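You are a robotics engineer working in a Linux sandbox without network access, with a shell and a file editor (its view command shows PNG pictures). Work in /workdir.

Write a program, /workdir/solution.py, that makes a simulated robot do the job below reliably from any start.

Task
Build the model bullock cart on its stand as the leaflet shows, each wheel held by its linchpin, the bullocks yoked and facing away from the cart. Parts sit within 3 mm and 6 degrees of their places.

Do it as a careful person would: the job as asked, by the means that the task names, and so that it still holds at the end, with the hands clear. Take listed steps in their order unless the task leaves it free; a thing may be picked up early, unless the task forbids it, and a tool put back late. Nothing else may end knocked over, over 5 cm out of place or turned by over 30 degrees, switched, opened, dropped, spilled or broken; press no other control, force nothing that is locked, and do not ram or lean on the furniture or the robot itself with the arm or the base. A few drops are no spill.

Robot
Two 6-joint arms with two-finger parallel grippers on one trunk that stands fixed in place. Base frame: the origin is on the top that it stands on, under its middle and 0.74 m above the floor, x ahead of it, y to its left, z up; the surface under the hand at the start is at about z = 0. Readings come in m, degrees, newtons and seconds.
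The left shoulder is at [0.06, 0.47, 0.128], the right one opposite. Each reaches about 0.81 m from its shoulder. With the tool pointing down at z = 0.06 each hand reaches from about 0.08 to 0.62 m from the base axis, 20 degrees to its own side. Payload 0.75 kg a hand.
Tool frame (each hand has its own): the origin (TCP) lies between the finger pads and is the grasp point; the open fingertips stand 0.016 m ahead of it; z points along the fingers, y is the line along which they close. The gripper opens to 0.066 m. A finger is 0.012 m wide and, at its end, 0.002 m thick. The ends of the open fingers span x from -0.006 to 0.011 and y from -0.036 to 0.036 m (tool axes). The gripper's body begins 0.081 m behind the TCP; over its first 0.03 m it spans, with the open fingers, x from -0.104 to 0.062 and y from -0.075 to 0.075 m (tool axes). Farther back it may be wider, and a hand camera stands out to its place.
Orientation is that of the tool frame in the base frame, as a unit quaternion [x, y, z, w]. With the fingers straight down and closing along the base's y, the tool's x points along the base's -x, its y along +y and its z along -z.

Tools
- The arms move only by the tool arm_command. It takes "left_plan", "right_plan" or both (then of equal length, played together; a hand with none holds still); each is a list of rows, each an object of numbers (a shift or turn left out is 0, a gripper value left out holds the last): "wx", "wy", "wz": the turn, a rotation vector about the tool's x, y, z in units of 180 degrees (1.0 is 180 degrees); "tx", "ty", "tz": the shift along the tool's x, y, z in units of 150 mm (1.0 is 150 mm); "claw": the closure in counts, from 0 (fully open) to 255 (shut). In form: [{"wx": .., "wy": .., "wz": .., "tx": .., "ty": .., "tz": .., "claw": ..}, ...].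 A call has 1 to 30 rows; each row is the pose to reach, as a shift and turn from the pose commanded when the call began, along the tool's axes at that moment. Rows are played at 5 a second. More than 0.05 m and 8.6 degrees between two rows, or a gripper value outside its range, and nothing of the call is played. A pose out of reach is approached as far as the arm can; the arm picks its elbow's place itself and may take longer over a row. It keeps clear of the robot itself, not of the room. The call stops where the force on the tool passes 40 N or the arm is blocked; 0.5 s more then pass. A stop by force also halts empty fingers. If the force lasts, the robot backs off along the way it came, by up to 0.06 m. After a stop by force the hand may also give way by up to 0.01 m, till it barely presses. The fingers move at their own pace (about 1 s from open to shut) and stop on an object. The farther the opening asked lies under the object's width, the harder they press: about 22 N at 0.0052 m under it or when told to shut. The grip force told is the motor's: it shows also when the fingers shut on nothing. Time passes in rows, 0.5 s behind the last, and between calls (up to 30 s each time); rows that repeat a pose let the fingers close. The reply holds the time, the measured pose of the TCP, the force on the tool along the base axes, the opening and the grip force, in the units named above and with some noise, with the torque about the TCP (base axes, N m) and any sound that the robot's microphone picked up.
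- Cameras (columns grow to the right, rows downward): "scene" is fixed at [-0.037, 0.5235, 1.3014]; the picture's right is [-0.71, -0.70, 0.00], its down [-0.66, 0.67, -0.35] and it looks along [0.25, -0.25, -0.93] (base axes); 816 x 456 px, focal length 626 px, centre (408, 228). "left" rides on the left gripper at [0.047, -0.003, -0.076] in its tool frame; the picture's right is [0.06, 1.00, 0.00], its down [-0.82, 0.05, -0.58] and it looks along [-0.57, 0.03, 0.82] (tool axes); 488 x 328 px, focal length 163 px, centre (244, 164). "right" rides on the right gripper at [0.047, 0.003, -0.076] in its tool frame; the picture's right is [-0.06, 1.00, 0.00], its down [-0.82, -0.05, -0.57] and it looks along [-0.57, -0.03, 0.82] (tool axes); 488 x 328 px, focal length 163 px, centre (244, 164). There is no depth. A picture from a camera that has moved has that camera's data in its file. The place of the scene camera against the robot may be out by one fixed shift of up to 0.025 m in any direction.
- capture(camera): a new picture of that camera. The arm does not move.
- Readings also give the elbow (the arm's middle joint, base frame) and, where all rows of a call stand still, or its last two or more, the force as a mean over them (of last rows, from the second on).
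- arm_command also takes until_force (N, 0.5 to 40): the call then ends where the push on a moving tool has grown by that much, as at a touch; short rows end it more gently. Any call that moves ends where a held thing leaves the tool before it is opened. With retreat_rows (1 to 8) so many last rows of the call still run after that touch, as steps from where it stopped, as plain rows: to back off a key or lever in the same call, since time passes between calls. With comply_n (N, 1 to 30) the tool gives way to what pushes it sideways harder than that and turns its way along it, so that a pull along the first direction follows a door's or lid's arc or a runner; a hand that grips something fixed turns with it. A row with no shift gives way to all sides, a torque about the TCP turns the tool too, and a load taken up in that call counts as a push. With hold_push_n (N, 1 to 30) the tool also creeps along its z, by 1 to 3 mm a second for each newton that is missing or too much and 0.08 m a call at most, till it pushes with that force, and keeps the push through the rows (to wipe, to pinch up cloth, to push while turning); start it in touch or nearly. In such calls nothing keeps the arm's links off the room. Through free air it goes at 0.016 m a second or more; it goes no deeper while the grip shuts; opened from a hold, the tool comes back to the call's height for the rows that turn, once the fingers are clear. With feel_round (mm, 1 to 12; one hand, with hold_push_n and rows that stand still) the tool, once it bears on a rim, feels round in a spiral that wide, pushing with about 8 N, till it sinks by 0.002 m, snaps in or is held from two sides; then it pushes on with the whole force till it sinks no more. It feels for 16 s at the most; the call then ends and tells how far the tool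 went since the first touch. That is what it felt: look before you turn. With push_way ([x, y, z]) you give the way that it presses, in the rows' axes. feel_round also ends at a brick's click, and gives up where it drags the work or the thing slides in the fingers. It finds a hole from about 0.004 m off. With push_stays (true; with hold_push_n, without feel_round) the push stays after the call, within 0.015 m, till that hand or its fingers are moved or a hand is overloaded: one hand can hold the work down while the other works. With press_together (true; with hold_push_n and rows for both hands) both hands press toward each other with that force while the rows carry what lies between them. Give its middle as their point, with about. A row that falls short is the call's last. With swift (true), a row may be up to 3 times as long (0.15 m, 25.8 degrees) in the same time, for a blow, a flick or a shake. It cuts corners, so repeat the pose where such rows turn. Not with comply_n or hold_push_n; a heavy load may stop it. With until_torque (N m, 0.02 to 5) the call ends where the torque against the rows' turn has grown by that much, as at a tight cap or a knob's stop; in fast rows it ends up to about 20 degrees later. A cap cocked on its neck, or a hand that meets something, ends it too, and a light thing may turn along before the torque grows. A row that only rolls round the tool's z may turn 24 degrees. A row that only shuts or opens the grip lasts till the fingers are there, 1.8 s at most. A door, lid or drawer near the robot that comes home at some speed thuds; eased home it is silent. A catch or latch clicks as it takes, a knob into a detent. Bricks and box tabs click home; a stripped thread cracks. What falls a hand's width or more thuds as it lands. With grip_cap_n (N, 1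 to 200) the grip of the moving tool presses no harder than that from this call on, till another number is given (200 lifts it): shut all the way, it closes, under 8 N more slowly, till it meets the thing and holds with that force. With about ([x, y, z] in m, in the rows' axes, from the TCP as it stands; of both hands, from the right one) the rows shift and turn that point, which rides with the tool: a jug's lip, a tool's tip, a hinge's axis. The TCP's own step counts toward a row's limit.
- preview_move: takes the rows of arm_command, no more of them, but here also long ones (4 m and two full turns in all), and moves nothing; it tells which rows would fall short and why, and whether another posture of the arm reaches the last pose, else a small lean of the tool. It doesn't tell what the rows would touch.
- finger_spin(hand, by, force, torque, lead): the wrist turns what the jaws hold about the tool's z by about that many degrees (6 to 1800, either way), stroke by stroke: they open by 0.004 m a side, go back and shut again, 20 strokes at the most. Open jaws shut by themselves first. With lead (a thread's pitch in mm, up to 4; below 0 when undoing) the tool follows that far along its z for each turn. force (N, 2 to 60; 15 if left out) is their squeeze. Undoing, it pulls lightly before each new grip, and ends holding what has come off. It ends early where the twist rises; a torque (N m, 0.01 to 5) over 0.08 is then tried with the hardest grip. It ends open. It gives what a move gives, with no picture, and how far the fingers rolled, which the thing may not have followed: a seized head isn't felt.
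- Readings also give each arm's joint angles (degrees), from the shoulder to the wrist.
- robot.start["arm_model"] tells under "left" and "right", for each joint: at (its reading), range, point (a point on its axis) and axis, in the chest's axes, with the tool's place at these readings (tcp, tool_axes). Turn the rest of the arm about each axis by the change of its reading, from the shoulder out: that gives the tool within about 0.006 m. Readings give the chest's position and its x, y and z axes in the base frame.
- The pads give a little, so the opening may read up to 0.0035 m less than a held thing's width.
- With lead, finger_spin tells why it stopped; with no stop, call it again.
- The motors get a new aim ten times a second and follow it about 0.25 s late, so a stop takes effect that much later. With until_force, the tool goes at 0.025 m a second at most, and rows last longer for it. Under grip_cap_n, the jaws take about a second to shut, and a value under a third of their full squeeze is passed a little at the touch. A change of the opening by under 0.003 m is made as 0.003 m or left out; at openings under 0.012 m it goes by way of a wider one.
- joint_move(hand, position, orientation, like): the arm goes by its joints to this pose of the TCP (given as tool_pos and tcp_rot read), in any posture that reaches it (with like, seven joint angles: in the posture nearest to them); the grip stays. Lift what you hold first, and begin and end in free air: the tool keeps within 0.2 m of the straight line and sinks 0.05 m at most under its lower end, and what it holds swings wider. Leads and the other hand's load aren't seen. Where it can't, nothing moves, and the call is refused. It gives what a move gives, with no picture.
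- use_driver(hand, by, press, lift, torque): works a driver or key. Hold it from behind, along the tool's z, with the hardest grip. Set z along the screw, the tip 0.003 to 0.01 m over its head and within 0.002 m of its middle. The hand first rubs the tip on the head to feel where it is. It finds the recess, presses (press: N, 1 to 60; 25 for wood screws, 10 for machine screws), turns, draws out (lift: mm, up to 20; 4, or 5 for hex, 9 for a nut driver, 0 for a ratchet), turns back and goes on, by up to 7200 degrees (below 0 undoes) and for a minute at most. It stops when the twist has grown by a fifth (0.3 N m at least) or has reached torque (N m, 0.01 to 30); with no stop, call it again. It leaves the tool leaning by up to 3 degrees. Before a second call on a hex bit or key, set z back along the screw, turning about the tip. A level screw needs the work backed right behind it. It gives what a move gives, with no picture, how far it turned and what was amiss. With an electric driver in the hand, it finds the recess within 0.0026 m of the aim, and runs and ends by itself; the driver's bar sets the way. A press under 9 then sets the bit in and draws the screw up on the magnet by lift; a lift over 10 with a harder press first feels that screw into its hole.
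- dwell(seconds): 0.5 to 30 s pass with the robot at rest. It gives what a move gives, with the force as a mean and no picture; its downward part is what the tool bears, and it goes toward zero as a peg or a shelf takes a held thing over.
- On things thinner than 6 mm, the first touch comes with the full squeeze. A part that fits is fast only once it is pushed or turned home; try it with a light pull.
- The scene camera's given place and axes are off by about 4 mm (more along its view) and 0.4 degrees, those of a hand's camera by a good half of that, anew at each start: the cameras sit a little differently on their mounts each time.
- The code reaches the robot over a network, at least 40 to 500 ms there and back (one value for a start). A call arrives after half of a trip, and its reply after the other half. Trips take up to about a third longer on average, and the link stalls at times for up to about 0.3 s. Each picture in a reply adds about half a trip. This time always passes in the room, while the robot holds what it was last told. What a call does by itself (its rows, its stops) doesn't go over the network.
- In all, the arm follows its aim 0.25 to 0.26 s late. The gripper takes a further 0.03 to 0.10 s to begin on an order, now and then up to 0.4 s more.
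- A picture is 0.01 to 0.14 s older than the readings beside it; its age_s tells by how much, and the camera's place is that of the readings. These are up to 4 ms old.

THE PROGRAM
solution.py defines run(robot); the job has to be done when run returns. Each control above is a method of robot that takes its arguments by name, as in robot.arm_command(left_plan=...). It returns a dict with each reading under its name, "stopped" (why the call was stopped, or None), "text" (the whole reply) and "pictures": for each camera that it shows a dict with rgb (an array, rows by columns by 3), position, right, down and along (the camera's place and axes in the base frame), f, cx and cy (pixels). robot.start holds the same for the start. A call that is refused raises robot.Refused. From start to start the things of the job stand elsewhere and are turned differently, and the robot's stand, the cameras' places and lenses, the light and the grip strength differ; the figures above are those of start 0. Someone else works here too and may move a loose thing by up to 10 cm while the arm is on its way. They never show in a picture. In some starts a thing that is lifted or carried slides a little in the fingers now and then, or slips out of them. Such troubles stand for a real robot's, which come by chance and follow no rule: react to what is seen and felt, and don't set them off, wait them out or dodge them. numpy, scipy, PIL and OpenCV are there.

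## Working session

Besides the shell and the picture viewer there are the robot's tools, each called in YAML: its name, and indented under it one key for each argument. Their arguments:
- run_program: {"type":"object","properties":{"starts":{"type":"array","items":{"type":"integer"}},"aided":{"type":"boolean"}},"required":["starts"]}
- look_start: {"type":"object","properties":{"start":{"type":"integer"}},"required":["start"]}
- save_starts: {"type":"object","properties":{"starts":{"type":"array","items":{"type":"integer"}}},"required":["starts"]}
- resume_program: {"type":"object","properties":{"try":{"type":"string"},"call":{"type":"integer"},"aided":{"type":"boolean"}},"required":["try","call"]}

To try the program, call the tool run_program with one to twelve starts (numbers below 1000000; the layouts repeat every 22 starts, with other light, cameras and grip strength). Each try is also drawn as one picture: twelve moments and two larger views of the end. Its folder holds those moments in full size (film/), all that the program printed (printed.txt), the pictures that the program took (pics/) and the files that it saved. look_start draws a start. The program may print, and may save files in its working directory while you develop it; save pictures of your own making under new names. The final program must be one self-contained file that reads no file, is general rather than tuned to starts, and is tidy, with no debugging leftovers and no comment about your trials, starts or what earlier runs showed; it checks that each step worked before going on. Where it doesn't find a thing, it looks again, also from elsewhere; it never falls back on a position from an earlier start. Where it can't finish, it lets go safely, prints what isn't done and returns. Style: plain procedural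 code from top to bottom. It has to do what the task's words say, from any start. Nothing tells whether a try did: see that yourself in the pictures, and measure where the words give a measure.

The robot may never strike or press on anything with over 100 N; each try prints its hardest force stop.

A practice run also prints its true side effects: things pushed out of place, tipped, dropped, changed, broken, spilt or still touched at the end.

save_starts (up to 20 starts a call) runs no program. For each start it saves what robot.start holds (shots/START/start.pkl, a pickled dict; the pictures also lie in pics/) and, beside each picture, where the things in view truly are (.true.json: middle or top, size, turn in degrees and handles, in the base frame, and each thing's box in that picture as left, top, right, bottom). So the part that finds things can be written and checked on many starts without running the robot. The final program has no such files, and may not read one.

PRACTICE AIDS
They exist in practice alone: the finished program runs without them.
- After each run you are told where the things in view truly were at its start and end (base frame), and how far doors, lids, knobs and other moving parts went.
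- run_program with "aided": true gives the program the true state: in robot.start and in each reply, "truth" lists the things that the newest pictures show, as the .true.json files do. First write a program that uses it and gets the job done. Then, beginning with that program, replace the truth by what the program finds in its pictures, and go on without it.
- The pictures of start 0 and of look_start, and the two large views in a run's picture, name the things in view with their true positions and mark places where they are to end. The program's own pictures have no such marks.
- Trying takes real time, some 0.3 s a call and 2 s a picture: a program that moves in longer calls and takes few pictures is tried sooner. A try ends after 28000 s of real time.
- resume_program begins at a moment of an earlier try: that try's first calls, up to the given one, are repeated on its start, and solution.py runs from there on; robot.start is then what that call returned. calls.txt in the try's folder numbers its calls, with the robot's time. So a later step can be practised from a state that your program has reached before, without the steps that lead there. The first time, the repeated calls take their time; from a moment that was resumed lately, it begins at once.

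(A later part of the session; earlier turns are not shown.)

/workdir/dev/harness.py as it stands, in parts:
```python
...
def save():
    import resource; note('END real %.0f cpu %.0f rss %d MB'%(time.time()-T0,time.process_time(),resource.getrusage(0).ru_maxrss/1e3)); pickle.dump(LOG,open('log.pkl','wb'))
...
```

View /tmp/lp.png

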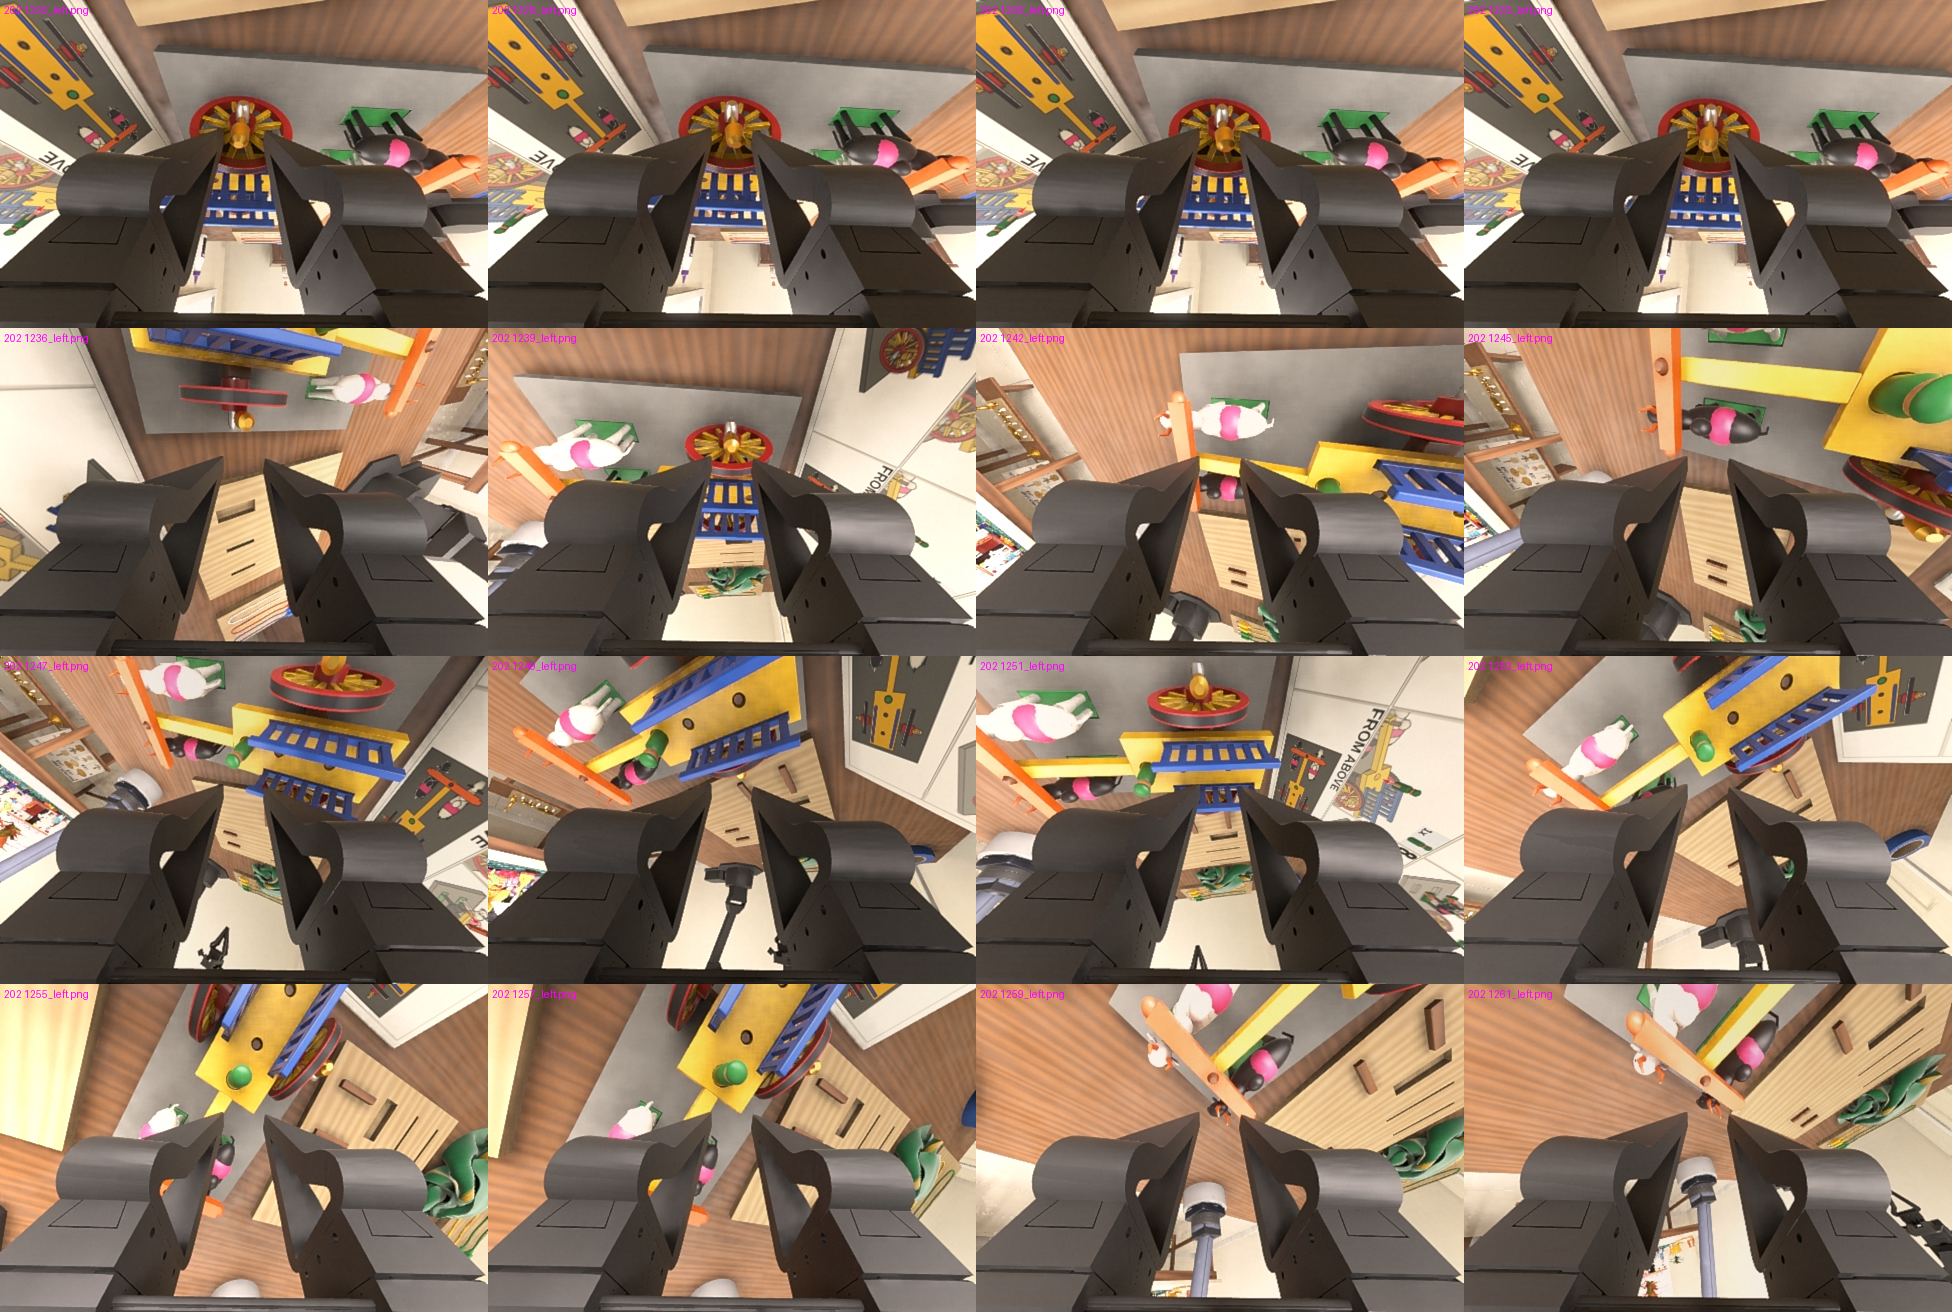

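```bash
cd /workdir; cat w/replay.py; cat > w/lastpics2.py <<'EOF'
import sys,glob,os
from PIL import Image, ImageDraw
run=sys.argv[1]; out=sys.argv[2]; n=int(sys.argv[3]); starts=sys.argv[4:]
W,H=400,200
cols=5
import math
rows=[]
for s in starts:
    fs=sorted([f for f in glob.glob(f'runs/{run}_start{s}/pics/*.png') if 'scene' not in f],key=lambda f:int(os.path.basename(f).split('_')[0]))
    rows.append((s,fs[-n:]))
tot=sum(math.ceil(len(f)/cols) for s,f in rows)
im=Image.new('RGB',(W*cols,H*tot))
y=0
for s,fs in rows:
    for i,f in enumerate(fs):
        p=Image.open(f).convert('RGB').crop((44,0,444,200)); d=ImageDraw.Draw(p); d.text((4,4),f'{s} {os.path.basename(f)}',fill=(255,0,255))
        im.paste(p,((i%cols)*W,(y+i//cols)*H))
    y+=math.ceil(len(fs)/cols)
im.save(out)
EOF
python3 w/lastpics2.py 108 /tmp/lp1.png 15 205 209; python3 w/lastpics2.py 108 /tmp/lp2.png 15 200 201
```

```text
"""passive replay of an unlogged try: replay.py RUN START NPICS"""
import sys,glob,json; sys.path.insert(0,'/workdir/dev')
from harness import *
from PIL import Image
run,n,N=sys.argv[1],sys.argv[2],int(sys.argv[3])
st=pickle.load(open(f'/workdir/shots/{n}/start.pkl','rb')); files=[f for f in sorted(glob.glob(f'/workdir/runs/{run}/pics/*.png'),key=lambda f:int(f.split('/')[-1].split('_')[0])) if '/000_' not in f]
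def cam(d): return frame(d['position'],Rotation.from_matrix(np.c_[d['right'],d['down'],d['along']]).as_matrix())
class Fake:
    Refused=KeyError; start=st; k=0
    def __init__(s):
        s.tool={a:frame(st[a+'_tool_pos'],Rotation.from_quat(st[a+'_tcp_rot']).as_matrix()) for a in SHOULDER}; s.gap={a:.066 for a in SHOULDER}
        s.mount={a:inv(s.tool[a])@cam(st['pictures'][a]) for a in SHOULDER}
    def reply(s):
        r=dict(stopped=None,text='')
        for a in SHOULDER: r.update({a+'_tool_pos':s.tool[a][:3,3],a+'_tcp_rot':Rotation.from_matrix(s.tool[a][:3,:3]).as_quat(),a+'_finger_gap':s.gap[a]})
        return r
    def joint_move(s,**k): return s.reply()
    def preview_move(s,**k): return s.reply()
    def arm_command(s,**k):
        for a in world.arms:
            if a.side+'_plan' in k:
                r=k[a.side+'_plan'][-1]; t=tool_at(a.side,a.command)@from_twist(np.array([r[x] for x in('tx','ty','tz','wx','wy','wz')])*np.repeat([.15,np.pi],3))
                q=joints_at(a.side,t); q=q+softness(a,q)[0]
                if abs(q-a.joints).max()>.012: s.tool[a.side]=tool_at(a.side,q)
                if 'claw' in r: s.gap[a.side]=.066*(1-r['claw']/255) or .0042
        return s.reply()
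    def capture(s,camera):
        if s.k>=N: raise SystemExit
        f=files[s.k]; note('FILE',f.split('/')[-1],camera); assert camera in f; s.k+=1
        d=json.load(open(f[:-3]+'json')); d['rgb']=np.array(Image.open(f).convert('RGB')); s.tool[camera]=cam(d)@inv(s.mount[camera]); take_readings(s.reply())
        return dict(pictures={camera:d})
def settle(arm,line,*a,**k): play(arm,[command_for(arm,line[-1])])
lib.settle=settle; lib.off_line=lambda *a:0 if sum(1 for e in LOG if e.get('close'))>=0 and F.flip() else 1
Fake.c=0
def flip(s): s.c+=1; return s.c%2==0
Fake.flip=flip
os.makedirs('/workdir/runs/rp',exist_ok=True); os.chdir('/workdir/runs/rp'); open('rgb.bin','w').close()
import harness; harness.OUT=open('notes.txt','w'); F=Fake()
try: lib.run(Rob(F))
finally: save()
```

View /tmp/lp1.png

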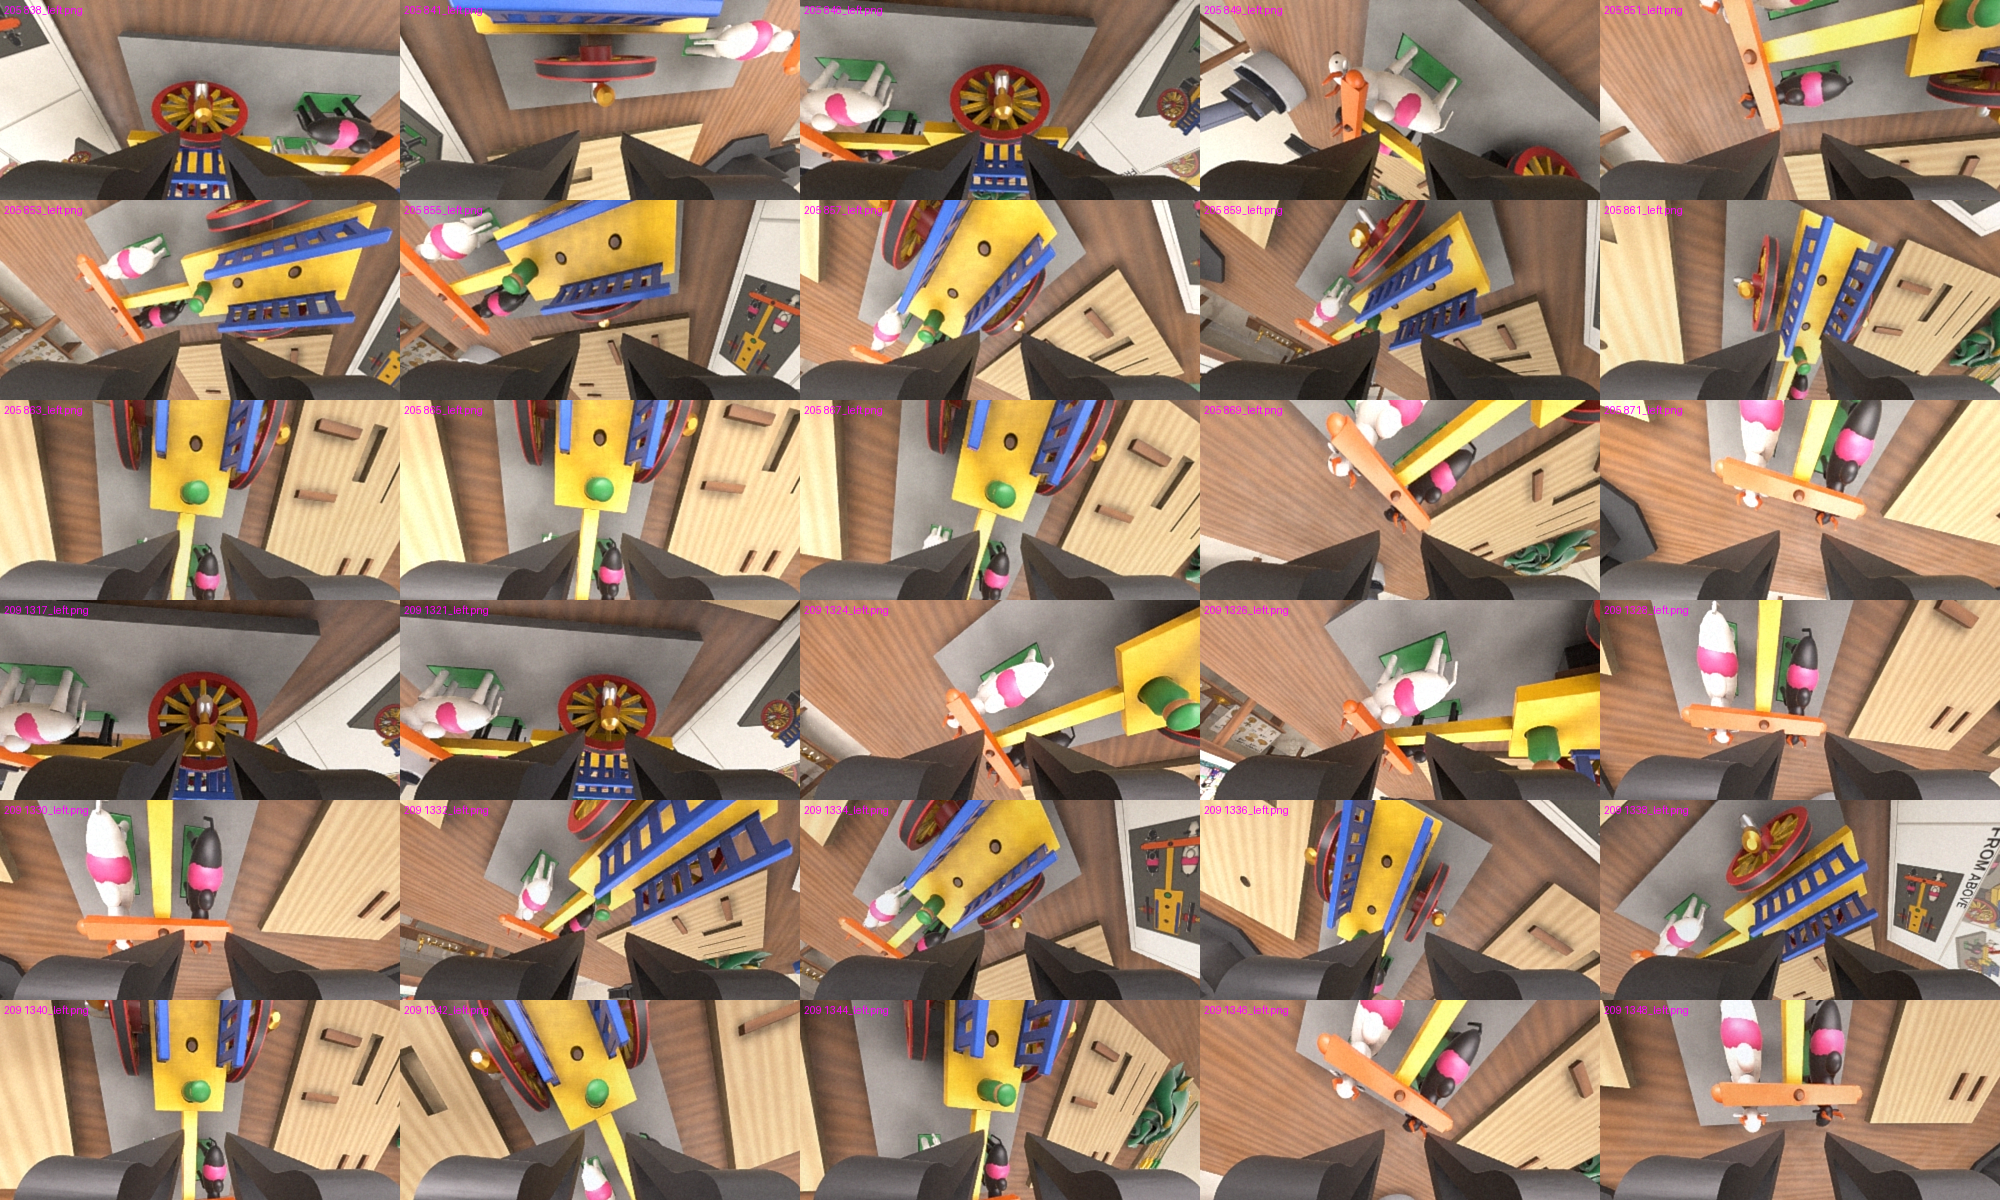

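```bash
cd /workdir; sed -i 's/rows.append((s,fs\[-n:\]))/rows.append((s,fs[-n:] if n<=15 else [fs[-n:][round(i*(n-1)\/9)] for i in range(10)]))/' w/lastpics2.py; python3 w/lastpics2.py 108 /tmp/lp1.png 17 200 201 203; python3 w/lastpics2.py 108 /tmp/lp2.png 17 204 206 207;  python3 w/lastpics2.py 108 /tmp/lp3.png 17 208 210 211
```

```text
(no output)
```

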